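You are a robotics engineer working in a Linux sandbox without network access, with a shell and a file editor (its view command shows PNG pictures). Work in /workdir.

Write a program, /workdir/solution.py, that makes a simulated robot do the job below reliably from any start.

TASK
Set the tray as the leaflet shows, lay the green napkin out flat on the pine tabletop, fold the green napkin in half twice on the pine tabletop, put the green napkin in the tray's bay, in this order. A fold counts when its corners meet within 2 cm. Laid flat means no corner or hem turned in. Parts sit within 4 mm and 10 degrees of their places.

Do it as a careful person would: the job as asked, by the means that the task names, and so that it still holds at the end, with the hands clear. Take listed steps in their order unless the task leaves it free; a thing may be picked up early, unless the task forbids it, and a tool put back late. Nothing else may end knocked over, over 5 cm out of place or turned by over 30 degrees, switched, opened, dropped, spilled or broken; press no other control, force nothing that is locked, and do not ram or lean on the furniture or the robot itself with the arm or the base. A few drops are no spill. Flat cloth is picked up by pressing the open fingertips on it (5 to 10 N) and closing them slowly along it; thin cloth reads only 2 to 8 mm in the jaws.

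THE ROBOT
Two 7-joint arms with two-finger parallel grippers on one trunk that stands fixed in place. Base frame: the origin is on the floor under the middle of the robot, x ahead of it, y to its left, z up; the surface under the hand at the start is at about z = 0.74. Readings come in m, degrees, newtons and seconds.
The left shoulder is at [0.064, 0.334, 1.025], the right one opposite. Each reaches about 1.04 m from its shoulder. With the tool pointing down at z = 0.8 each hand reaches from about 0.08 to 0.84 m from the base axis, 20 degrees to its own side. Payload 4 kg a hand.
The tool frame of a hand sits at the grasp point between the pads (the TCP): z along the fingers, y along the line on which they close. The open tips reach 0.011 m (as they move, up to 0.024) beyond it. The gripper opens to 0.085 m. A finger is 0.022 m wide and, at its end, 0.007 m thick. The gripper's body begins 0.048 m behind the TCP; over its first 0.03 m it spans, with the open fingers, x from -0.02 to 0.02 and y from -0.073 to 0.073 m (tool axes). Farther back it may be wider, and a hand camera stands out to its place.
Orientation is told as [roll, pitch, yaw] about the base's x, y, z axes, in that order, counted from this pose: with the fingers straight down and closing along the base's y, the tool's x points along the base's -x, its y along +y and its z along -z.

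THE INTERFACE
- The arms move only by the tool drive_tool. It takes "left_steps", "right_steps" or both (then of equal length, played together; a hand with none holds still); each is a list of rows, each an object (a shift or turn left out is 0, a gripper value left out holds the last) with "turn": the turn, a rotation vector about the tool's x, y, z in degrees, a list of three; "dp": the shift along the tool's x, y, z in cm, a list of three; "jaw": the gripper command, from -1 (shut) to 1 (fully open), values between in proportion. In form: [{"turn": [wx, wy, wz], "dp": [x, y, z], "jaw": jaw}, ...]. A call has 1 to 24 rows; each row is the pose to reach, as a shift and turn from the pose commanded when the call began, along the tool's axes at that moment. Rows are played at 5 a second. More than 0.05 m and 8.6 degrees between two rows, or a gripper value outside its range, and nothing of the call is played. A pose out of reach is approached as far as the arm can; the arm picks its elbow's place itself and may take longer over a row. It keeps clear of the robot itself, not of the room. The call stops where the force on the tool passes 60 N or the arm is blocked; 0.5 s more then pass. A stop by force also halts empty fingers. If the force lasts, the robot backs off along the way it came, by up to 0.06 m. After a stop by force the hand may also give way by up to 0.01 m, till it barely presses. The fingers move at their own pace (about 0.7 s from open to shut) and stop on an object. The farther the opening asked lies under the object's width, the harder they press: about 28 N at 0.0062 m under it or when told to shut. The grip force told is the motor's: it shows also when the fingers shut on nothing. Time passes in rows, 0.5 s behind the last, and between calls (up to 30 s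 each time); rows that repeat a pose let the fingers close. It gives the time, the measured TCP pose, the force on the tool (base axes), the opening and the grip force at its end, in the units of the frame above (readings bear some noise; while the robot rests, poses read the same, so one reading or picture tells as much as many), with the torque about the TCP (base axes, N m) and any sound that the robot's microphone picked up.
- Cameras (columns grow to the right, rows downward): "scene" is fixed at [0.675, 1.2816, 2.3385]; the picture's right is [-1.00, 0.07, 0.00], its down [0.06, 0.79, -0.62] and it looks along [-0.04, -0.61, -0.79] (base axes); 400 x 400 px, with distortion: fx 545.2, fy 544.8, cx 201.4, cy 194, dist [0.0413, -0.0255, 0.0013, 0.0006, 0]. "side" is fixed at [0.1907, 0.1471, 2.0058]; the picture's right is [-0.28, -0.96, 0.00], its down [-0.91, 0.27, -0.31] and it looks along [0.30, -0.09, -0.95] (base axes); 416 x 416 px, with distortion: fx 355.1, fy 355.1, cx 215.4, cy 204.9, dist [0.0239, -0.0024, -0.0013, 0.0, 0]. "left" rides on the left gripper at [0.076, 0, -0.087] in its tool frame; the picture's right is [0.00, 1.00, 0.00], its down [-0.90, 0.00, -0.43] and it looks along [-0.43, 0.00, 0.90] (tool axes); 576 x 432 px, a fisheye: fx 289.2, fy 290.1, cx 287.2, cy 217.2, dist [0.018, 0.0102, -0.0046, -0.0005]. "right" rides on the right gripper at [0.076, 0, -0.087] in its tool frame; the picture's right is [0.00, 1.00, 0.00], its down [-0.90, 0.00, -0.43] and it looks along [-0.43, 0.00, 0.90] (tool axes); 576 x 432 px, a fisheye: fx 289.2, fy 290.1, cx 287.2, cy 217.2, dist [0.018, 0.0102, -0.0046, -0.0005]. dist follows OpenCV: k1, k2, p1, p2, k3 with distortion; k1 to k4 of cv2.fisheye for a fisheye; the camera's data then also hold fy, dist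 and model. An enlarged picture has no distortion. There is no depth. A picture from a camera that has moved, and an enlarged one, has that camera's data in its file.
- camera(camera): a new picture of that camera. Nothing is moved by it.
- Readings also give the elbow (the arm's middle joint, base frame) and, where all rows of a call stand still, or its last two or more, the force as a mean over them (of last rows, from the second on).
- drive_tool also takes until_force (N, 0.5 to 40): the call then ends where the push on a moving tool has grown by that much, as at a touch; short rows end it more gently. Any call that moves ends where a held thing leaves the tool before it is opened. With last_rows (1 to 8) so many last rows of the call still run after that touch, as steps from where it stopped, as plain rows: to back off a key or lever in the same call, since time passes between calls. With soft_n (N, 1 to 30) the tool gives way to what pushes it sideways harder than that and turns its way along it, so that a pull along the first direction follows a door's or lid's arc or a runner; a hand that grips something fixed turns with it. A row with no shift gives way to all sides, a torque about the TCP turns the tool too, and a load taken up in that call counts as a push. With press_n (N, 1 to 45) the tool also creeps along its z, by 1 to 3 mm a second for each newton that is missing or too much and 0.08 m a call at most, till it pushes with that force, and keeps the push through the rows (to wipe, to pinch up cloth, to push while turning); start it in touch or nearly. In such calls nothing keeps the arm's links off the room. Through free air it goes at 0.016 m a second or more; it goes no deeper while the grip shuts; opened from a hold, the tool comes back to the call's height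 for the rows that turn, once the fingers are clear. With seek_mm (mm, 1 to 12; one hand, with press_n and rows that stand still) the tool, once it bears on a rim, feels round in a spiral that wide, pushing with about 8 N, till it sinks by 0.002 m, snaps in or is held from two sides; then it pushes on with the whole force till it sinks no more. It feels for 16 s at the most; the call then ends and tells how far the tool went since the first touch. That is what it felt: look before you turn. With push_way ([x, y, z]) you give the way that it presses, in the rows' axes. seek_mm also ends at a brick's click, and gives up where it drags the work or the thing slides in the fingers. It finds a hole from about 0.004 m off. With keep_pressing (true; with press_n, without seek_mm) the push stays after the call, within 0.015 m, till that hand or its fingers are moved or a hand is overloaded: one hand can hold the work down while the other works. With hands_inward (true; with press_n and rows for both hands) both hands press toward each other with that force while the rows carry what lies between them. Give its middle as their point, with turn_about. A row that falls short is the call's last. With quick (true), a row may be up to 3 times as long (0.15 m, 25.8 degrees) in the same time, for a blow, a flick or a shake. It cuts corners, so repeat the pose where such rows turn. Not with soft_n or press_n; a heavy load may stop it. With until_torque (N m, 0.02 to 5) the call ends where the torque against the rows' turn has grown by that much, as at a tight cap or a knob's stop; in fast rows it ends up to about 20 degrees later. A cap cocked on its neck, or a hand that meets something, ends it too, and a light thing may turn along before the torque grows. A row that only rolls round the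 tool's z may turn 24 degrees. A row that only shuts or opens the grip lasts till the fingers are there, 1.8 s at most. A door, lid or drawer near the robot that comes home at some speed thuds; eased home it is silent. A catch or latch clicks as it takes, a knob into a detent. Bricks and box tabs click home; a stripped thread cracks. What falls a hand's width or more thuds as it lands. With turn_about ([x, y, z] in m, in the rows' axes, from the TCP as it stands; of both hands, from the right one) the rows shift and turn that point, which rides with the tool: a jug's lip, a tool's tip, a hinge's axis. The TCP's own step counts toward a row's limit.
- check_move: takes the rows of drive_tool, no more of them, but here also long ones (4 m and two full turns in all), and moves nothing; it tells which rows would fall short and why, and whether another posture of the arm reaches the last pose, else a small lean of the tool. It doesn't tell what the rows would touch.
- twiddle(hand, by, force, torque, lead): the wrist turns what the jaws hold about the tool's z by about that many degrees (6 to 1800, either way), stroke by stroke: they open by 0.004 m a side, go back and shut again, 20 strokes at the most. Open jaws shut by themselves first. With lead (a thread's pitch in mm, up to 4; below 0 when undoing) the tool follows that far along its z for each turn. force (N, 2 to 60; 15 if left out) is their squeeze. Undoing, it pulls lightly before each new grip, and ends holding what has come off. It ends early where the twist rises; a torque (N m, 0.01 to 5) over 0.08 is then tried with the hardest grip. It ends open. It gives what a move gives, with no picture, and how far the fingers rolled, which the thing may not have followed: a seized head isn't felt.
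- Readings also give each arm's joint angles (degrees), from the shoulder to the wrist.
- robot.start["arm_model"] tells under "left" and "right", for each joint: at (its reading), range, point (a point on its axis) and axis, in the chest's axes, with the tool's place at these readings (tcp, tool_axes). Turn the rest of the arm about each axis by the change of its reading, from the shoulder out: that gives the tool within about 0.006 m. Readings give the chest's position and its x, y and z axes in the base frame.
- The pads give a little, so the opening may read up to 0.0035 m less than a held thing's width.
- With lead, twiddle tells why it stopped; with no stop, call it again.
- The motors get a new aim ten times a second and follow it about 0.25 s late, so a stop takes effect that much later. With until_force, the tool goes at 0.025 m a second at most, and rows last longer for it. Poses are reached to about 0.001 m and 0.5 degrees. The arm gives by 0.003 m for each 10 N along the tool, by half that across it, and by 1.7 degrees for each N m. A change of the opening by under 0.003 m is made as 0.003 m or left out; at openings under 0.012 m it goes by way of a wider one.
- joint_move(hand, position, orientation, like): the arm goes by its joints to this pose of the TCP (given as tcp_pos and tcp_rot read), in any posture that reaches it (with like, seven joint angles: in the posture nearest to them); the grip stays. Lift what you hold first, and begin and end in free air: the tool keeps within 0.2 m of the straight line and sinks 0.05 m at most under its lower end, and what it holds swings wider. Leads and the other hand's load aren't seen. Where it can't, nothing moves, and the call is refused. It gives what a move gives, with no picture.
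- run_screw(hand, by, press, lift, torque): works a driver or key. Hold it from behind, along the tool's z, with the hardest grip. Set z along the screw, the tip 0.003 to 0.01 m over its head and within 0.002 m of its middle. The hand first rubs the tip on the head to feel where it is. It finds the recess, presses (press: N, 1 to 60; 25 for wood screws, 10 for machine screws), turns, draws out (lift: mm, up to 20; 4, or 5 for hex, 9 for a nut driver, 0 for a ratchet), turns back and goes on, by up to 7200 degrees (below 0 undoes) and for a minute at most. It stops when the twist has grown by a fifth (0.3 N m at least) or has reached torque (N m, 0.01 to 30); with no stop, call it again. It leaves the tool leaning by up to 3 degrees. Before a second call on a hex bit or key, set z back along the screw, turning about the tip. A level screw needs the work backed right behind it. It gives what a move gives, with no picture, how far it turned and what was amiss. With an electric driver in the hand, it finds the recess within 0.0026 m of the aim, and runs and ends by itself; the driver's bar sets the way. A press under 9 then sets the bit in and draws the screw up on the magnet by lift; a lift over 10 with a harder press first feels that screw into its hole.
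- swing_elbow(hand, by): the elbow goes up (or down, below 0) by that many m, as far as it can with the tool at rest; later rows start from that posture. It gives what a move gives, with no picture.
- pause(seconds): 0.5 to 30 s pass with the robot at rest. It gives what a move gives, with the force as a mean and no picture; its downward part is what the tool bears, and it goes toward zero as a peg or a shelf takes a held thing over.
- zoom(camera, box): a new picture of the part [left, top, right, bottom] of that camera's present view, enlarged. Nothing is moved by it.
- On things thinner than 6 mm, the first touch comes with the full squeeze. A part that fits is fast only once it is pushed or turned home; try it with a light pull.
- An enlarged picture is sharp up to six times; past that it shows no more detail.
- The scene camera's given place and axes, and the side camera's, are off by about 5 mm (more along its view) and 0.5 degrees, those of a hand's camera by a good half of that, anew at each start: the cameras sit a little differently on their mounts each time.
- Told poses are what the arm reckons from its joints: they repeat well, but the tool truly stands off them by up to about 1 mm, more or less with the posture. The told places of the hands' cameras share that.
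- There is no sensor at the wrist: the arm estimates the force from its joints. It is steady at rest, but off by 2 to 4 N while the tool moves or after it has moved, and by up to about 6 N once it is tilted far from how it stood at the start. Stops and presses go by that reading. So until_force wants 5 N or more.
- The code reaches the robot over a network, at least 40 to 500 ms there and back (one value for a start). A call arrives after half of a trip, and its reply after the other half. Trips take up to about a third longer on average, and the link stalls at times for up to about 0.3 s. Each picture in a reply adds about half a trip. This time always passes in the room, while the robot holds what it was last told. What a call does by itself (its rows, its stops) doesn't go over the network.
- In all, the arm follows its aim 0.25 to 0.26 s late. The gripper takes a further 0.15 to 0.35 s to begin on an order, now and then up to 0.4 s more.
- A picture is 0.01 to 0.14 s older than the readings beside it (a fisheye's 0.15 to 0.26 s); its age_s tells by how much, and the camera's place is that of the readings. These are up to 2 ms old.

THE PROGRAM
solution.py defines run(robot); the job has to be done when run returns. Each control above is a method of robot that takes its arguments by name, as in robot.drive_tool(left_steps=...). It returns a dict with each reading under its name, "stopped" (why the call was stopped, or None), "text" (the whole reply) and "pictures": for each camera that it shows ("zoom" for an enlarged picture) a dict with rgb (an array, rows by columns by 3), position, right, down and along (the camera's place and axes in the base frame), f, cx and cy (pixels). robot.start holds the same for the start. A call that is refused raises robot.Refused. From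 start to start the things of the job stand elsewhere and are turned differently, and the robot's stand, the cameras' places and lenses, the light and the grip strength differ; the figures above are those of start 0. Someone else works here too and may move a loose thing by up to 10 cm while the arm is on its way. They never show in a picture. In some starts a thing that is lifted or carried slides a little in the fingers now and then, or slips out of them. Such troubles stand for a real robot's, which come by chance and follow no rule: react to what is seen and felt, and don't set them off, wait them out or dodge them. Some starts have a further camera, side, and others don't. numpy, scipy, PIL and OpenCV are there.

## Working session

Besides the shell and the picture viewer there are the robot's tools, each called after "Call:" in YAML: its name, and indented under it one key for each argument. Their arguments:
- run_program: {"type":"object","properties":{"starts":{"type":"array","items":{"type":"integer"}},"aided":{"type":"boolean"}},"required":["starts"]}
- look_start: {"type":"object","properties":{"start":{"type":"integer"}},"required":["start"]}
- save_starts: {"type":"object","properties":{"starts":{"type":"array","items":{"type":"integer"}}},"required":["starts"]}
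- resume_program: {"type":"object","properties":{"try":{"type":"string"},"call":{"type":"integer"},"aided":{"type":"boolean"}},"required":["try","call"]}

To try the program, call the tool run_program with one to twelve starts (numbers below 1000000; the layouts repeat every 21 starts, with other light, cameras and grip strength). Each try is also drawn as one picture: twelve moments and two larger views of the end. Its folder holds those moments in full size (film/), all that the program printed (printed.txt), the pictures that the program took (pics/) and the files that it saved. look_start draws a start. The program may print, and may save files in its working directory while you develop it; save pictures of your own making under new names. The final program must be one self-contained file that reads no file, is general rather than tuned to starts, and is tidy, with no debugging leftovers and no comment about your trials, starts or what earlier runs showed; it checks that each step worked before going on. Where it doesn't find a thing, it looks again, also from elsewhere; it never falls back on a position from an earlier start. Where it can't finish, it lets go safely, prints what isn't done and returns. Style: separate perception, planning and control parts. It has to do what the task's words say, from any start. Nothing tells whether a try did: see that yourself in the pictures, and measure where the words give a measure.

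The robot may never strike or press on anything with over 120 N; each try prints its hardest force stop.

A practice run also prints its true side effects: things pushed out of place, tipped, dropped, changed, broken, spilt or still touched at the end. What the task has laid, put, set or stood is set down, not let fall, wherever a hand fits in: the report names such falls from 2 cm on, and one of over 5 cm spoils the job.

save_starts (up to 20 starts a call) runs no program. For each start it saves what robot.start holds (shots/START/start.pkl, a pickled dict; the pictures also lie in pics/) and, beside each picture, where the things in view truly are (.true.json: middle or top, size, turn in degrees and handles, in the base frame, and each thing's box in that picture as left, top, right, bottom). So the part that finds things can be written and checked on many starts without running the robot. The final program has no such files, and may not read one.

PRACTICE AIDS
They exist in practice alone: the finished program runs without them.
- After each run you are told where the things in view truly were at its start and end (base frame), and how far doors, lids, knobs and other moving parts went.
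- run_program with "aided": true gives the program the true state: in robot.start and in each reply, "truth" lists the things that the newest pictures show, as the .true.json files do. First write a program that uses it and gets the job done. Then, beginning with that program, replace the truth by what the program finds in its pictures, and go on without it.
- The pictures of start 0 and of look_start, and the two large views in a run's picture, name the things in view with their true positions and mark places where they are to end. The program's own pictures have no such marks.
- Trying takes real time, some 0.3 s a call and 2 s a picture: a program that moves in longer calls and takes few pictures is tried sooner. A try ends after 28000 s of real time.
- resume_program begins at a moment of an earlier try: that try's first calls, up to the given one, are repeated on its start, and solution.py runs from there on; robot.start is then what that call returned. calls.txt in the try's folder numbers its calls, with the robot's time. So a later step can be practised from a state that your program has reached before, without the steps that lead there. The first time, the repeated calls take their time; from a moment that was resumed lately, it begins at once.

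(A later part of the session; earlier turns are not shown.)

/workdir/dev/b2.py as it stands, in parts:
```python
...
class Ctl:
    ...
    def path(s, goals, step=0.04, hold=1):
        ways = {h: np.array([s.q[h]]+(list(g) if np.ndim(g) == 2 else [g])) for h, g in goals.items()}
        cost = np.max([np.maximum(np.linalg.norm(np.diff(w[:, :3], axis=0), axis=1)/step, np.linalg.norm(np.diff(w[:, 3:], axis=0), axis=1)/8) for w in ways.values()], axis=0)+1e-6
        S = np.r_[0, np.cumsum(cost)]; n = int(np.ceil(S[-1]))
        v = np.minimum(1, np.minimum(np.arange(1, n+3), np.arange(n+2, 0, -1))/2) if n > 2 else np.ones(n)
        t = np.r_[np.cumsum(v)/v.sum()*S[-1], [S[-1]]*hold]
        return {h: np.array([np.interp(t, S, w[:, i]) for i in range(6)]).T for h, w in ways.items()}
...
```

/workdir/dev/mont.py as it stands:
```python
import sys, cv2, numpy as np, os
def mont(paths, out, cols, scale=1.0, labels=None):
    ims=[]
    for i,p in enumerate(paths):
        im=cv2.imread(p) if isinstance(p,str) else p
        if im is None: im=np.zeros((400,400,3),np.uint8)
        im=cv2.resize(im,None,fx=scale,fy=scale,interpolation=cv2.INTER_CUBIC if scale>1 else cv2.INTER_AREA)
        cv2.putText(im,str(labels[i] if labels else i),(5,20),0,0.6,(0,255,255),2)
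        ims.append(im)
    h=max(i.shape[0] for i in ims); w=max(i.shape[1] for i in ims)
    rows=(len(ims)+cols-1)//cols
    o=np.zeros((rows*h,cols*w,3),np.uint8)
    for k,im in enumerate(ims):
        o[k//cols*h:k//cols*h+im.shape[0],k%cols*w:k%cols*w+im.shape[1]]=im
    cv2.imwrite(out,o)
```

```bash
cd /workdir && cat dev/b2.py && cat dev/c2.py && cat dev/c3.py && cat dev/m.py
```

```text
import numpy as np, cv2, pickle, os
from scipy.spatial.transform import Rotation as Rot
np.set_printoptions(precision=4, suppress=True, linewidth=200, legacy='1.25')
DOWN = np.diag([1., -1., -1.])
CAM = np.array([0.076, 0, -0.087])
SH = {'left': np.array([0.064, 0.334, 1.025]), 'right': np.array([0.064, -0.334, 1.025])}
LOG = open('log.txt', 'a')
def log(*a): print(*a, file=LOG, flush=True)
def rpy(r): return Rot.from_euler('xyz', r, degrees=True).as_matrix() @ np.diag([-1., 1., -1.])
def unit(a): return np.array([np.cos(np.radians(a)), np.sin(np.radians(a)), 0])
def ori(a):
    """a = heading of the camera's side, lean of the wrist toward x and y"""
    return (Rot.from_rotvec([-a[2], a[1], 0], degrees=True)*Rot.from_euler('z', a[0], degrees=True)).as_matrix() @ DOWN
def unori(R, near):
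    w = -R[:, 2]; h = np.hypot(w[0], w[1]); lean = w[:2]/max(h, 1e-9)*np.degrees(np.arctan2(h, w[2]))
    x = Rot.from_rotvec([lean[1], -lean[0], 0], degrees=True).apply(R[:, 0]); y = np.degrees(np.arctan2(x[1], x[0]))
    return np.r_[near+(y-near+180) % 360-180, lean]
def P(p, head=0, lean=(0, 0)): return np.r_[p, head, lean[:2]].astype(float)
def tipz(gap): return np.interp(gap, [0, 0.02, 0.035, 0.05, 0.07, 0.085], [0.0245, 0.024, 0.0228, 0.0207, 0.016, 0.011])
def tip(p, head, lean=(0, 0), gap=0):
    q = P(p, head, lean); R = ori(q[3:]); q[:3] -= R[:, 2]*tipz(gap); q[2] += 0.009*abs(R[2, 0])+0.005*abs(R[2, 1]); return q
def reach(h, q): return np.linalg.norm(q[:3]-0.3095*ori(q[3:])[:, 2]-SH[h])
def jawof(gap): return float(np.clip(gap/0.085*2-1, -1, 1))
def dz(z): return np.array([0, 0, z, 0, 0, 0])
class Ctl:
    def __init__(s, robot):
        s.r = robot; s.last = robot.start; s.q = {h: P([0, 0, 0]) for h in SH}
        s.sync('left'); s.sync('right')
    def meas(s, h): return np.r_[s.last[h+'_tcp_pos'], unori(rpy(s.last[h+'_tcp_rot']), s.q[h][3])]
    def sync(s, h): s.q[h] = s.meas(h)
    def home(s, hands=('left', 'right')):
        for h in hands:
            s.last = s.r.joint_move(hand=h, position=[0.47, SH[h][1]*0.9, 1.03], orientation=[0, 0, 180], like=[0, 20, 0, 85, 0, 75, 0])
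            s.q[h][3] = 0; s.sync(h)
    def play(s, paths, jaws=None, **kw):
        n = len(next(iter(paths.values()))); s.ok = True
        for a in range(0, n, 24):
            args = {}
            for h, path in paths.items():
                rows = []; R = ori(s.q[h][3:])
                for k, q in enumerate(path[a:a+24]):
                    row = dict(dp=list(100*R.T@(q[:3]-s.q[h][:3])), turn=list(Rot.from_matrix(R.T@ori(q[3:])).as_rotvec(degrees=True)))
                    if jaws is not None: row['jaw'] = jawof(jaws if np.isscalar(jaws) else jaws[a+k])
                    rows.append(row)
                args[h+'_steps'] = rows
            s.last = s.r.drive_tool(**args, **kw)
            for h, path in paths.items():
                s.q[h] = path[a:a+24][-1].copy(); m = s.meas(h); bad = np.linalg.norm((m-s.q[h])[:3]) > 0.010
                if s.last['stopped'] or kw.get('press_n') or bad:
                    if not kw and 'held thing' not in (s.last['stopped'] or '') and np.linalg.norm((m-s.q[h])[:3]) > 0.015: log('short', h, s.q[h].round(3), m.round(3), round(reach(h, m), 3), (s.last['stopped'] or '')[:60], s.last[h+'_joint angles']); s.ok = False
                    s.sync(h)
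                elif a+24 >= n: s.q[h] += 0.5*(m-s.q[h])
            if not s.ok: raise RuntimeError('short')
            if s.last["stopped"]: break
        return s.last
    def path(s, goals, step=0.04, hold=1):
        ways = {h: np.array([s.q[h]]+(list(g) if np.ndim(g) == 2 else [g])) for h, g in goals.items()}
        cost = np.max([np.maximum(np.linalg.norm(np.diff(w[:, :3], axis=0), axis=1)/step, np.linalg.norm(np.diff(w[:, 3:], axis=0), axis=1)/8) for w in ways.values()], axis=0)+1e-6
        S = np.r_[0, np.cumsum(cost)]; n = int(np.ceil(S[-1]))
        v = np.minimum(1, np.minimum(np.arange(1, n+3), np.arange(n+2, 0, -1))/2) if n > 2 else np.ones(n)
        t = np.r_[np.cumsum(v)/v.sum()*S[-1], [S[-1]]*hold]
        return {h: np.array([np.interp(t, S, w[:, i]) for i in range(6)]).T for h, w in ways.items()}
    def moves(s, goals, gap=None, step=0.04, hold=0, **kw):
        if isinstance(goals, list): goals = {h: [g[h] for g in goals] for h in goals[0]}
        s.play(s.path(goals, step, hold), gap, **kw)
        if 'held thing' in (s.last['stopped'] or '') and all(s.last[h+'_finger_gap'] > 0.02 for h in goals):
            s.play(s.path({h: g[-1] if np.ndim(g) == 2 else g for h, g in goals.items()}, step, hold), gap, **kw)
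        return s.last
    def move(s, h, q, **kw): return s.moves({h: q}, **kw)
    def up(s, hands, z, **kw): return s.moves({h: s.q[h]+dz(z) for h in hands}, **kw)
    def state(s, tag=''):
        r = s.last
        log(tag, 't', r['time'], *[f"{h[0]}: z {r[h+'_tcp_pos'][2]} F {r[h+'_force'][2]} gap {r[h+'_finger_gap']}" for h in SH], (r['stopped'] or '')[:50])
    def zoom(s, cam, Pt, half_m):
        if cam in SH:
            R = rpy(s.last[cam+'_tcp_rot']); pos = np.array(s.last[cam+'_tcp_pos']) + R@CAM
            ax = R @ np.array([[0, 1, 0], [-0.9026, 0, -0.4304], [-0.4304, 0, 0.9026]]).T
        else:
            pic = s.r.start['pictures'][cam] if cam in s.r.start.get('pictures', {}) else None
            if pic is None: s.pic0 = pic = getattr(s, 'pic0', None) or s.r.camera(camera=cam)['pictures'][cam]
            pos = pic['position']; ax = np.c_[pic['right'], pic['down'], pic['along']]
        x, y, z = (np.array(Pt)-pos) @ ax; d = np.linalg.norm([x, y, z])
        if cam in SH:
            k = 289*np.arctan2(np.hypot(x, y), z)/np.hypot(x, y); u, v, f, W, H = 287+k*x, 217+k*y, 289, 576, 432
        else: f = pic['f']; u, v = pic['cx']+f*x/z, pic['cy']+f*y/z; H, W = pic['rgb'].shape[:2]
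        hw = min(f*half_m/d, H/2); u = np.clip(u, hw, W-hw); v = np.clip(v, hw, H-hw)
        return s.r.zoom(camera=cam, box=[u-hw, v-hw, u+hw, v+hw])
def thing(r, name):
    for o in r.get('truth', []):
        if o['name'] == name: return o
def startno():
    import re
    m = re.search(r'start(\d+)', os.getcwd()); return int(m.group(1)) if m else -1
def mm(a): return np.round(np.array(a)*1000).astype(int).tolist()
def shot(c, Pt, half, tag, cam='scene'):
    n = thing(c.zoom(cam, Pt, half), 'green napkin'); log(tag, n and (mm(n['own_corners']), n['top_z'], n['lies_open']))
    return n and np.array(n['own_corners'])
def run(robot):
    import traceback
    try: main(robot)
    except Exception: log(traceback.format_exc()[-90:].strip().split('\n')[-1])
TZ = 0.741
def pair(mid, a, half, z, tilts, gap=0, roll=0, inward=False):
    """a: direction from right hand to left; tilts lean the wrists outward; roll leans both toward direction a+90"""
    m = np.r_[mid[:2], z]; u = unit(a); v = unit(a+90)*roll
    return {'left': tip(m+u*half, a, u*tilts[0]+v, gap), 'right': tip(m-u*half, a if inward else a-180, -u*tilts[1]+v, gap)}
def lifted(G, z): return {h: q+dz(z) for h, q in G.items()}
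def touch(c, G, gap): c.moves([lifted(G, 0.05), lifted(G, 0.002)], gap=gap)
def pinch(c, G, gap, press=8, step=0.0032):
    touch(c, G, gap)
    js = [gap]*3+list(np.arange(gap-step, 0.008, -step))+[0]*4
    for k in range(5):
        c.play({h: [c.q[h]]*len(js[:24]) for h in G}, js[:24], press_n=press)
        if c.last['stopped']:
            now = max(c.last[h+'_finger_gap'] for h in G); js = [j for j in js if j < now-0.002] or [0]*3
        else: js = js[24:]
        if not js: break
def gaps(c): return [(c.last[h+'_finger_gap'], c.last[h+'_grasp_force']) for h in SH]
def laypath(f, start, u, H, S, z0, zend):
    return [f(start+u*S*k, zend+(z0+H-zend)*(1-k**1.25)) for k in np.linspace(0, 1, 9)]
def frame(C):
    good = [i for i in range(4) if abs(C[i][2]-0.741) < 0.004]
    M = np.array([[-1, 1], [-1, -1], [1, -1], [1, 1]])*0.176
    a = (M[good, 0]+1j*M[good, 1]); b = C[good, 0]+1j*C[good, 1]
    r = np.vdot(a-a.mean(), b-b.mean()); r /= abs(r); m = b.mean()-r*a.mean()
    return np.array([m.real, m.imag, 0.741]), np.degrees(np.angle(r))+90
def release(c, G, u, gap=0.03):
    c.moves({h: c.q[h] for h in G}, gap=gap); c.moves({h: [c.q[h]+np.r_[u*0.015+[0, 0, 0.02], 0, 0, 0], c.q[h]+np.r_[u*0.02+[0, 0, 0.12], 0, 0, 0]] for h in G}, step=0.03)
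def corners(robot): return np.array(thing(robot.camera(camera='scene'), 'green napkin')['own_corners'])
def spread(C): return mm(max(np.linalg.norm(a-b) for a in C for b in C))
def ang(d): return np.degrees(np.arctan2(d[1], d[0]))
def grab(c, G, g, tag, press=10):
    pinch(c, G, g, press, 0.006); gs = [[x[0] for x in gaps(c)]]
    for j in range(5):
        wide = [h for h in G if c.last[h+'_finger_gap'] > 0.0048]
        if not wide: break
        if j == 0: c.play({h: [c.q[h]]*3 for h in wide}, 0)
        elif j % 2: c.play({h: [c.q[h]+dz(0.006)]*4+[c.q[h]]*3 for h in wide}, [0, 0.018, 0.018, 0, 0, 0, 0])
        else: c.play({h: [c.q[h]]*6 for h in wide}, [0.024]*2+[0]*4)
        gs.append([x[0] for x in gaps(c)])
    c.up(G, 0.02, step=0.007); gs.append([x[0] for x in gaps(c)]); log(tag, mm(np.array(gs)*10))
def trayc(r):
    o = thing(r, 'guest tray')
    return np.array(o['centre']) if o else np.array(thing(r, "tray's bay").get('top', thing(r, "tray's bay").get('centre')))+[0.061, 0, 0.005]
def rolls(c): return [round(float(np.degrees(np.arcsin(rpy(c.last[h+'_tcp_rot'])[2, 1]))), 1) for h in SH]
def drag(c, G, ways, g=0.06, press=6):
    c.moves([lifted(G, 0.05), lifted(G, 0.002)], gap=g)
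    c.play({h: [c.q[h]]*3 for h in G}, press_n=press)
    for E in ways:
        for h in E: E[h][2] = c.q[h][2]
    c.moves(ways, step=0.018, press_n=press); c.up(G, 0.05)
def facepose(h, p, beta=60, tau=52, gap=0):
    s = 1 if h == 'left' else -1; lam = 180-s*beta; a = np.r_[lam-s*90-(360 if s < 0 else 0)*(lam-s*90 > 180), unit(lam)[:2]*tau]
    return np.r_[np.array(p)-ori(a)[:, 2]*tipz(gap), a]
def overpose(h, p, k, beta, tau, te, far):
    """k = 0: as grasped, 1: turned over"""
    s = 1 if h == 'left' else -1
    a = facepose(h, p, beta, tau)[3:]*(1-k)+np.array([s*90, far, s*te])*k
    return np.r_[np.array(p)-ori(a)[:, 2]*tipz(0), a]
def joints(c): return [np.round(c.last[h+'_joint angles']).astype(int).tolist() for h in SH]
def shut(c, hands):
    for k in range(4):
        c.play({h: [c.q[h]]*(3 if k == 0 else 1) for h in hands}, 0)
        if not c.last['stopped'] and all(c.last[h+'_grasp_force'] > 18 for h in hands): break
def facegrab(c, pts, beta, tau, g=0.04):
    f = lambda back, up, t=tau: {h: facepose(h, pts[h]+[-back, 0, up], beta, t, gap=0.02) for h in pts}
    c.moves([f(-0.10, 0.12, tau*0.8), f(0.02, 0.05), f(0.032, 0)], gap=g, hold=1)
    c.moves(f(0, 0), step=0.012, hold=1)
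    shut(c, pts); log('grab', gaps(c))
def facerelease(c, hands, g=0.018):
    c.play({h: [c.q[h]]*4 for h in hands}, g)
    u = {h: -ori(c.q[h][3:])[:, 2] for h in hands}
    c.moves({h: c.q[h]+np.r_[u[h]*0.036, 0, 0, 0] for h in hands}, step=0.012)
    c.moves({h: c.q[h]+[-0.03*(c.q[h][0] > 0.5), 0, 0.08, 0, 0, 0] for h in hands}, hold=1)
def slide(c, p, ways, head=90, g=0.075):
    G = {'left': tip(np.r_[p[:2], TZ+0.002], head, gap=g)}
    c.moves(lifted(G, 0.10), gap=g)
    drag(c, G, [{'left': tip(np.r_[w[:2], TZ], head+a, gap=g)} for w, a in ways], g)
def fold(c, xe, second, held, low, te, far, zrel, beta, spr, tau=50):
    robot = c.r; C = corners(robot); O = np.array([xe, 0.33, TZ]); log('edge', mm(C-O))
    if second:
        k0 = C[held].mean(0); pts = {'right': np.array([xe-0.012, k0[1]+0.02, 0.740]), 'left': np.array([xe-0.012, k0[1]+0.145, 0.743])}
    else: pts = {'left': np.array([xe-0.012, C[0][1]-0.02, 0.740]), 'right': np.array([xe-0.012, C[1][1]+0.02, 0.740])}
    K = {'right': k0} if second else {'left': C[0], 'right': C[1]}
    off = {h: (pts[h]-K[h])*[-1, 1, 0] for h in K}
    facegrab(c, pts, beta, tau)
    Z = {'left': 0, 'right': 0}; ym = (pts['left'][1]+pts['right'][1])/2; hs = 0.0625+spr/2 if second else 0.1565+spr
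    def f(x, z, k, d=Z): return {h: overpose(h, np.array([x, ym+(hs if h == 'left' else -hs), z])+d[h], k, beta, tau, te, far) for h in pts}
    c.moves([{h: c.q[h]+[0.002, 0, 0.025, 0, 0, 0] for h in SH}, f(xe+0.0, TZ+0.10, 0.4), f(xe+0.01, TZ+0.19, 0.7), f(xe+0.03, TZ+0.18, 0.85), f(xe+0.07, TZ+0.13, 1), f(xe+0.14, TZ+0.075, 1), f(xe+0.17, TZ+0.045, 1)], step=0.02, hold=1)
    C = corners(robot); log('near', mm(C-O))
    for h in SH: robot.camera(camera=h)
    now = {h: np.array([xe+0.17, ym+(hs if h == 'left' else -hs), 0]) for h in SH}
    if second:
        e = (C[low].mean(0)+off['right']-now['right'])*[1, 1, 0]-[0.012, 0, 0]; d = {'left': e, 'right': e}
    else:
        e = {'left': C[3]+off['left']-now['left'], 'right': C[2]+off['right']-now['right']}
        dx = (e['left'][0]+e['right'][0])/2-0.011; D = (e['left'][0]-e['right'][0])/2; tw = (D-(e['left'][1]+e['right'][1])/2-0.004)/2
        d = {'left': np.array([dx+0.9*tw, -tw, 0]), 'right': np.array([dx-0.9*tw, -tw, 0])}
    c.moves(f(xe+0.17, zrel, 1, d), step=0.01, hold=1)
    facerelease(c, SH); D = corners(robot)
    pred = {h: now[h]+d[h]-off[h] for h in off}
    if second: log('free', mm(D-O), 'shift', mm(D[held]-pred['right'])[0][:2], mm(D[held]-pred['right'])[1][:2], 'low', mm((D-C)[low][:, :2]), 'ERR2', spread(D))
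    else: log('shift', mm(D[0]-pred['left'])[:2], mm(D[1]-pred['right'])[:2], 'low', mm((D-C)[low][:, :2]), 'd', mm(d['left'])[:2], mm(d['right'])[:2], 'ERR1', mm(D[3]-D[0]), mm(D[2]-D[1]))
    return D
def main(robot):
    c = Ctl(robot); v = startno(); var = v//21
    C = np.array(thing(robot.start, 'green napkin')['own_corners']); t = trayc(robot.start); xe = t[0]-0.215; ov = 0.03
    te = 37; beta = 56 if xe < 0.3 else 50; spr = [0, 0.003][var % 2]
    log('start', v, 'xe', xe, beta, spr); c.home(); yc = max(0.35 if xe < 0.35 else 0.3, t[1]+0.39); O = np.array([xe, 0.33, TZ])
    t0 = (5, 20); pr = lambda x, y, a: pair([x, y], a, 0.12, TZ, t0, 0.06)
    for k in range(3):
        m, a = frame(C)
        if k and abs(a-90) < 3 and abs(m[1]-yc) < 0.015: break
        G = pr(m[0], m[1], a); c.moves(lifted(G, 0.10), gap=0.06)
        drag(c, G, [pr(max(m[0], xe+0.2), m[1]+np.clip(yc-m[1], -0.02, 0.06), a), pr(xe+0.2, yc, 90)])
        C = corners(robot)
    a = ang(C[0]-C[1]); m = (C[0]+C[1])/2+unit(a-90)*0.13
    drag(c, pr(m[0], m[1], a), [pr(xe+0.13-ov, yc, 90)])
    C = fold(c, xe, False, [0, 1], [3, 2], te, 0, 0.753, beta, spr)
    park = P([xe+0.16, -0.05, 0.95], -60, (0, -20)); c.moves({'right': park})
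    A, B = (C[0]+C[3])/2, (C[1]+C[2])/2; a = ang(A-B); m = (A+B)/2-unit(a-90)*0.08; y2 = np.interp(xe, [0.28, 0.43], [0.42, 0.33]); ym = max(yc-0.01, t[1]+0.33)
    slide(c, m, [(np.array([xe+0.21, ym]), 0), (np.array([xe+0.21, ym]), -a), (np.array([xe+0.2, y2]), -a)], a)
    C = corners(robot)
    A, B = (C[0]+C[3])/2, (C[1]+C[2])/2; a = ang(A-B); m = B+unit(a)*0.13+unit(a+90)*0.08
    slide(c, m, [(m, -a), (np.array([xe-ov+0.13, m[1]]), -a)], 90)
    C = fold(c, xe, True, [1, 2], [0, 3], te, 0, 0.757, beta, spr)
    c.moves({'right': park})
    o = C.mean(0); m = o+[-0.078, 0.078, 0]
    slide(c, m, [(np.array([xe+0.14, y2]), 0), (np.array([xe+0.14, y2]), 180), (np.array([xe-ov+0.078, y2]), 180)], -90)
    C = corners(robot); o = C.mean(0); log('edge3', mm(C-O), spread(C))
    pts = {'left': np.array([xe-0.012, o[1]-0.02, 0.741]), 'right': np.array([xe-0.012, o[1]-0.14, 0.746])}; bay = t-[0.061, 0, 0]
    facegrab(c, pts, beta, 50, 0.05); ym = o[1]-0.08
    def f(x, y, z, k=1, far=0): return {h: overpose(h, np.array([x, y+(0.06 if h == 'left' else -0.06), z]), k, beta, 50, 33, far) for h in pts}
    x1 = bay[0]-0.056; x0 = bay[0]+0.07
    c.moves([{h: c.q[h]+[0.002, 0, 0.025, 0, 0, 0] for h in SH}, f(xe+0.04, ym, 0.86, 0.5), f(xe+0.14, ym-0.02, 0.95), f(x0, bay[1], 0.95), f(x0, bay[1], 0.915)], step=0.025, hold=3)
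    C = corners(robot); log('hang3', spread(C), gaps(c))
    c.moves([f(x0+(x1-x0)*k, bay[1], 0.766+(0.905-0.766)*(1-k**1.25), 1, -10*k) for k in np.linspace(0, 1, 9)], step=0.016, hold=1)
    facerelease(c, SH, 0.022); c.moves({'right': P([xe+0.12, t[1]-0.25, 1.0], -90), 'left': P([xe+0.12, t[1]+0.1, 1.0], 90)}); c.moves({'left': P(np.r_[bay[:2]+[0.0, 0.0], 1.0], 0, (0, 0))})
    robot.camera(camera='left'); C = corners(robot); log('END', mm(C-bay), spread(C), thing(robot.camera(camera='scene'), 'green napkin')['top_z'])
```

```bash
cd /workdir && ls runs | tail -12 && for d in runs/024_*; do echo == $d; cat $d/log.txt; done; cat dev/show.py
```

```text
023_start12
023_start2
023_start29
023_start31
023_start42
023_start56
024_start12
024_start2
024_start29
024_start31
024_start35
024_start42
== runs/024_start12
start 12 xe 0.28 56 0
edge [[-26, 197, -3], [-26, -155, -5], [321, -163, 0], [322, 190, 0]]
grab [(0.0015, 32.8), (0.0015, 33.1)]
near [[173, 189, 59], [173, -151, 62], [236, -168, 0], [235, 186, 0]]
shift [11, -6] [18, 5] low [[0, 0], [1, 0]] d [44, -4] [37, -4] ERR1 [-4, -2, -1] [-2, -14, -4]
edge [[280, -13, 1], [-25, -13, -5], [-26, -14, -24], [278, -9, 0]]
grab [(0.0027, 32.5), (0.0024, 33.0)]
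near [[195, 5, 0], [172, 3, 57], [155, -3, 13], [195, 8, 0]]
free [[203, 15, 0], [163, 13, 31], [145, 14, 4], [202, 19, 0]] shift [-20, 7] [-38, 7] low [[8, 10], [7, 11]] ERR2 58
edge3 [[-18, 175, -31], [-7, 170, -75], [-28, 179, -81], [-17, 171, -32]] 51
grab [(0.0051, 33.5), (0.0024, 32.2)]
hang3 51 [(0.0036, 33.2), (0.0021, 31.9)]
END [[-55, 58, -3], [-26, 48, -5], [-46, 74, -4], [-54, 46, -1]] 33 0.798
== runs/024_start2
start 2 xe 0.43000000000000005 50 0
edge [[-28, 213, -5], [-19, -140, -1], [311, -140, 0], [315, 214, 0]]
grab [(0.0027, 25.1), (0.0015, 24.5)]
near [[172, 207, 60], [173, -137, 54], [232, -137, 0], [224, 217, 0]]
shift [12, -7] [16, 2] low [[1, -1], [1, 1]] d [28, 8] [43, 8] ERR1 [-1, 2, 0] [-3, -6, -1]
edge [[285, -93, 1], [-20, -97, 1], [-26, -95, -2], [290, -88, 0]]
grab [(0.0023, 24.8), (0.0019, 24.8)]
near [[207, -79, 1], [171, -89, 61], [170, -85, 58], [211, -73, 0]]
free [[208, -73, 1], [169, -63, 22], [162, -63, 17], [211, -67, 0]] shift [-28, 13] [-35, 13] low [[1, 6], [0, 6]] ERR2 52
edge3 [[-17, 86, -40], [-17, 71, -86], [-28, 77, -64], [-12, 80, -44]] 48
grab [(0.0053, 25.2), (0.0023, 24.1)]
hang3 49 [(0.0034, 25.1), (0.0019, 24.3)]
END [[-38, 82, -4], [-38, 69, -4], [-87, 71, -4], [-23, 80, -4]] 65 0.79
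== runs/024_start29
start 29 xe 0.38 50 0.003
edge [[-26, 145, -4], [-26, -206, -6], [319, -212, 1], [320, 137, 0]]
grab [(0.0015, 29.7), (0.0015, 29.7)]
near [[173, 143, 58], [171, -203, 61], [229, -216, 1], [229, 133, 0]]
shift [18, -12] [12, 1] low [[0, -1], [0, -1]] d [37, -3] [31, -3] ERR1 [-10, -1, 0] [2, -5, -3]
edge [[310, -63, 0], [-28, -56, -5], [-31, -60, -12], [309, -53, 0]]
grab [(0.0021, 29.9), (0.0024, 29.6)]
near [[218, -73, 0], [173, -47, 72], [172, -51, 41], [218, -63, 0]]
free [[219, -73, 0], [232, -59, 0], [216, -62, 18], [218, -63, 0]] shift [26, 9] [10, 6] low [[1, 0], [0, 0]] ERR2 24
edge3 [[-23, 118, -2], [-34, 105, -9], [-24, 107, 16], [-22, 108, -3]] 27
grab [(0.0051, 29.4), (0.0027, 30.0)]
hang3 21 [(0.0033, 29.6), (0.0027, 29.9)]
short left [ 0.534 -0.22   1.     0.     0.     0.   ] [ 0.517 -0.172  1.    42.6   -0.135  0.147] 0.735  [47.4, 66.4, -6.9, 2.3, 6.8, 111.2, -90.4]
RuntimeError: short
== runs/024_start31
start 31 xe 0.28 56 0.003
edge [[-28, 218, -4], [-27, -136, -6], [321, -141, 0], [319, 212, 0]]
grab [(0.0043, 21.8), (0.0016, 21.9)]
near [[173, 211, 61], [172, -130, 57], [229, -146, 0], [230, 207, 0]]
shift [14, -11] [11, 4] low [[1, -1], [0, -1]] d [36, -3] [30, -3] ERR1 [-5, 0, 0] [3, -9, -6]
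edge [[273, -7, 0], [-27, 7, -34], [-19, 0, -42], [275, 2, 0]]
grab [(0.002, 21.7), (0.0032, 22.1)]
near [[188, -5, 0], [155, 17, 27], [154, 4, 27], [188, 5, 0]]
free [[183, -4, 0], [150, 16, 8], [144, 3, 5], [184, 6, 0]] shift [-26, 16] [-32, 3] low [[-5, 1], [-4, 1]] ERR2 40
edge3 [[-10, 178, -47], [3, 154, -118], [-13, 170, -96], [-8, 168, -48]] 76
grab [(0.0049, 21.9), (0.0, 18.1)]
hang3 311 [(0.0, 18.1), (0.0, 18.1)]
short left [ 0.368  0.073  0.816 89.944 -9.997 32.93 ] [ 0.372  0.062  0.801 89.895 -9.891 32.908] 0.279 stopped in row 5 (right hand): the arm was blocked; the comm [-19.0, 54.2, -59.1, 136.8, -46.9, -22.1, -58.5]
short right [  0.368  -0.113   0.816 -90.057  -9.924 -32.98 ] [  0.364  -0.093   0.799 -88.748  -8.669 -33.369] 0.267 stopped in row 5 (right hand): the arm was blocked; the comm [-19.4, 47.2, -47.6, 139.1, -11.2, -12.8, -89.6]
RuntimeError: short
== runs/024_start35
start 35 xe 0.38 50 0.003
edge [[-28, 146, -5], [-26, -207, -6], [322, -211, 0], [318, 143, 0]]
grab [(0.0023, 42.6), (0.0017, 42.7)]
near [[173, 141, 62], [170, -204, 58], [231, -214, 0], [229, 140, 0]]
shift [15, -11] [13, 4] low [[1, 0], [1, 0]] d [34, 0] [34, 0] ERR1 [-5, 2, 0] [1, -8, -4]
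edge [[256, -81, 0], [-27, -63, -36], [-18, -69, -44], [258, -75, 0]]
grab [(0.0021, 42.8), (0.0021, 42.8)]
near [[175, -76, 1], [147, -50, 33], [151, -63, 8], [178, -69, 0]]
free [[174, -76, 1], [128, -56, 4], [145, -60, 4], [177, -69, 0]] shift [-36, 17] [-19, 13] low [[-1, 0], [-1, 0]] ERR2 51
edge3 [[0, 142, -336], [52, 148, -412], [-84, 133, -446], [-29, 133, -233]] 220
grab [(0.0, 38.9), (0.0, 34.5)]
hang3 215 [(0.0, 33.4), (0.0, 34.3)]
short left [ 0.497 -0.047  0.817 90.    -8.203 33.   ] [ 0.556 -0.046  0.885 90.082 -3.855 33.223] 0.531 stopped in row 20 (right hand): the arm was blocked (upper a [15.8, 42.0, -12.6, 87.9, -33.8, 37.8, -89.3]
short right [  0.497  -0.193   0.817 -90.     -8.203 -33.   ] [  0.553  -0.18    0.885 -88.559  -2.622 -33.2  ] 0.491 stopped in row 20 (right hand): the arm was blocked (upper a [-34.8, 51.6, -57.1, 95.5, 12.4, 43.3, -103.4]
RuntimeError: short
== runs/024_start42
start 42 xe 0.33000000000000007 50 0
edge [[-26, 196, -3], [-28, -157, -7], [320, -166, 0], [321, 188, 0]]
grab [(0.0015, 40.0), (0.0015, 41.3)]
near [[173, 190, 58], [171, -145, 51], [232, -170, 0], [235, 184, 0]]
shift [13, -6] [5, 10] low [[0, 1], [0, 1]] d [42, -5] [33, -5] ERR1 [-4, 0, 0] [8, -17, -7]
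edge [[257, -44, 0], [-26, -24, -43], [-17, -38, -56], [256, -40, 0]]
grab [(0.0015, 40.9), (0.0023, 40.2)]
near [[175, -36, 0], [156, 1, 35], [139, -30, 7], [170, -27, 0]]
free [[179, -34, 0], [132, -21, 15], [138, -35, 5], [173, -25, 0]] shift [-28, 11] [-22, -4] low [[4, 2], [3, 2]] ERR2 51
edge3 [[-6, 164, 0], [28, 129, 16], [30, 145, 6], [-5, 153, 0]] 51
grab [(0.0061, 40.5), (0.003, 41.2)]
hang3 71 [(0.0027, 41.1), (0.003, 40.6)]
END [[-70, 100, 7], [-2, 57, 8], [-17, 77, -2], [-88, 91, -4]] 93 0.789
import sys,glob,cv2; sys.path.insert(0,'/workdir/dev')
from mont import mont
import os
# usage: show.py dirglob cols size [slice]
ds=sorted(glob.glob('/workdir/runs/'+sys.argv[1])); cols=int(sys.argv[2]); size=int(sys.argv[3])
ims=[];lab=[]
for d in ds:
    fs=[f for f in sorted(glob.glob(d+'/pics/*.png'),key=lambda f:int(os.path.basename(f).split('_')[0])) if '/000_' not in f]
    if len(sys.argv)>4:
        a=sys.argv[4]
        fs=eval('fs['+a+']') if ':' in a else [fs[int(k)] for k in a.split(',') if int(k)<len(fs)]
    for f in fs:
        im=cv2.imread(f)
        import json; j=json.load(open(f[:-4]+'.json'))
        if j['down'][2]>0.2: im=im[::-1,::-1].copy()
        s=size/max(im.shape[:2]); ims.append(cv2.resize(im,None,fx=s,fy=s,interpolation=cv2.INTER_AREA)); lab.append(d.split('start')[-1]+':'+os.path.basename(f)[:3])
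mont(ims,'/workdir/dev/a.png',cols,labels=lab)
```

```bash
cd /workdir && ls runs/024_start42/pics runs/024_start29/pics | grep png | tr '\n' ' '; python3 - <<'E'
import sys,glob,cv2,json,os; sys.path.insert(0,'dev')
from mont import mont
ims=[];lab=[]
for s in (42,29,2):
    fs=[f for f in sorted(glob.glob(f'runs/024_start{s}/pics/*scene.png'))][3:11]
    for f in fs:
        im=cv2.imread(f); j=json.load(open(f[:-4]+'.json'))
        K=np=None
        import numpy as np
        p=np.array([0.45,0.33,0.74])-j['position']; u=j['cx']+j['f']*p@j['right']/(p@j['along']); v=j['cy']+j['f']*p@j['down']/(p@j['along'])
        u,v=int(u),int(v); c=im[max(v-80,0):v+80,max(u-80,0):u+80]
        ims.append(cv2.resize(c,(240,240),interpolation=cv2.INTER_CUBIC)); lab.append(f'{s}:'+os.path.basename(f)[:3])
mont(ims,'dev/a.png',8,labels=lab)
E
```

```text
000_left.png 000_right.png 000_scene.png 000_side.png 012_scene.png 018_scene.png 025_scene.png 026_left.png 027_right.png 033_scene.png 042_scene.png 051_scene.png 058_scene.png 059_left.png 060_right.png 066_scene.png 077_scene.png 085_scene.png 000_left.png 000_right.png 000_scene.png 000_side.png 012_scene.png 018_scene.png 025_scene.png 026_left.png 027_right.png 033_scene.png 042_scene.png 051_scene.png 058_scene.png 059_left.png 060_right.png 066_scene.png 078_scene.png 086_scene.png 094_left.png 095_scene.png 096_scene.png 
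```

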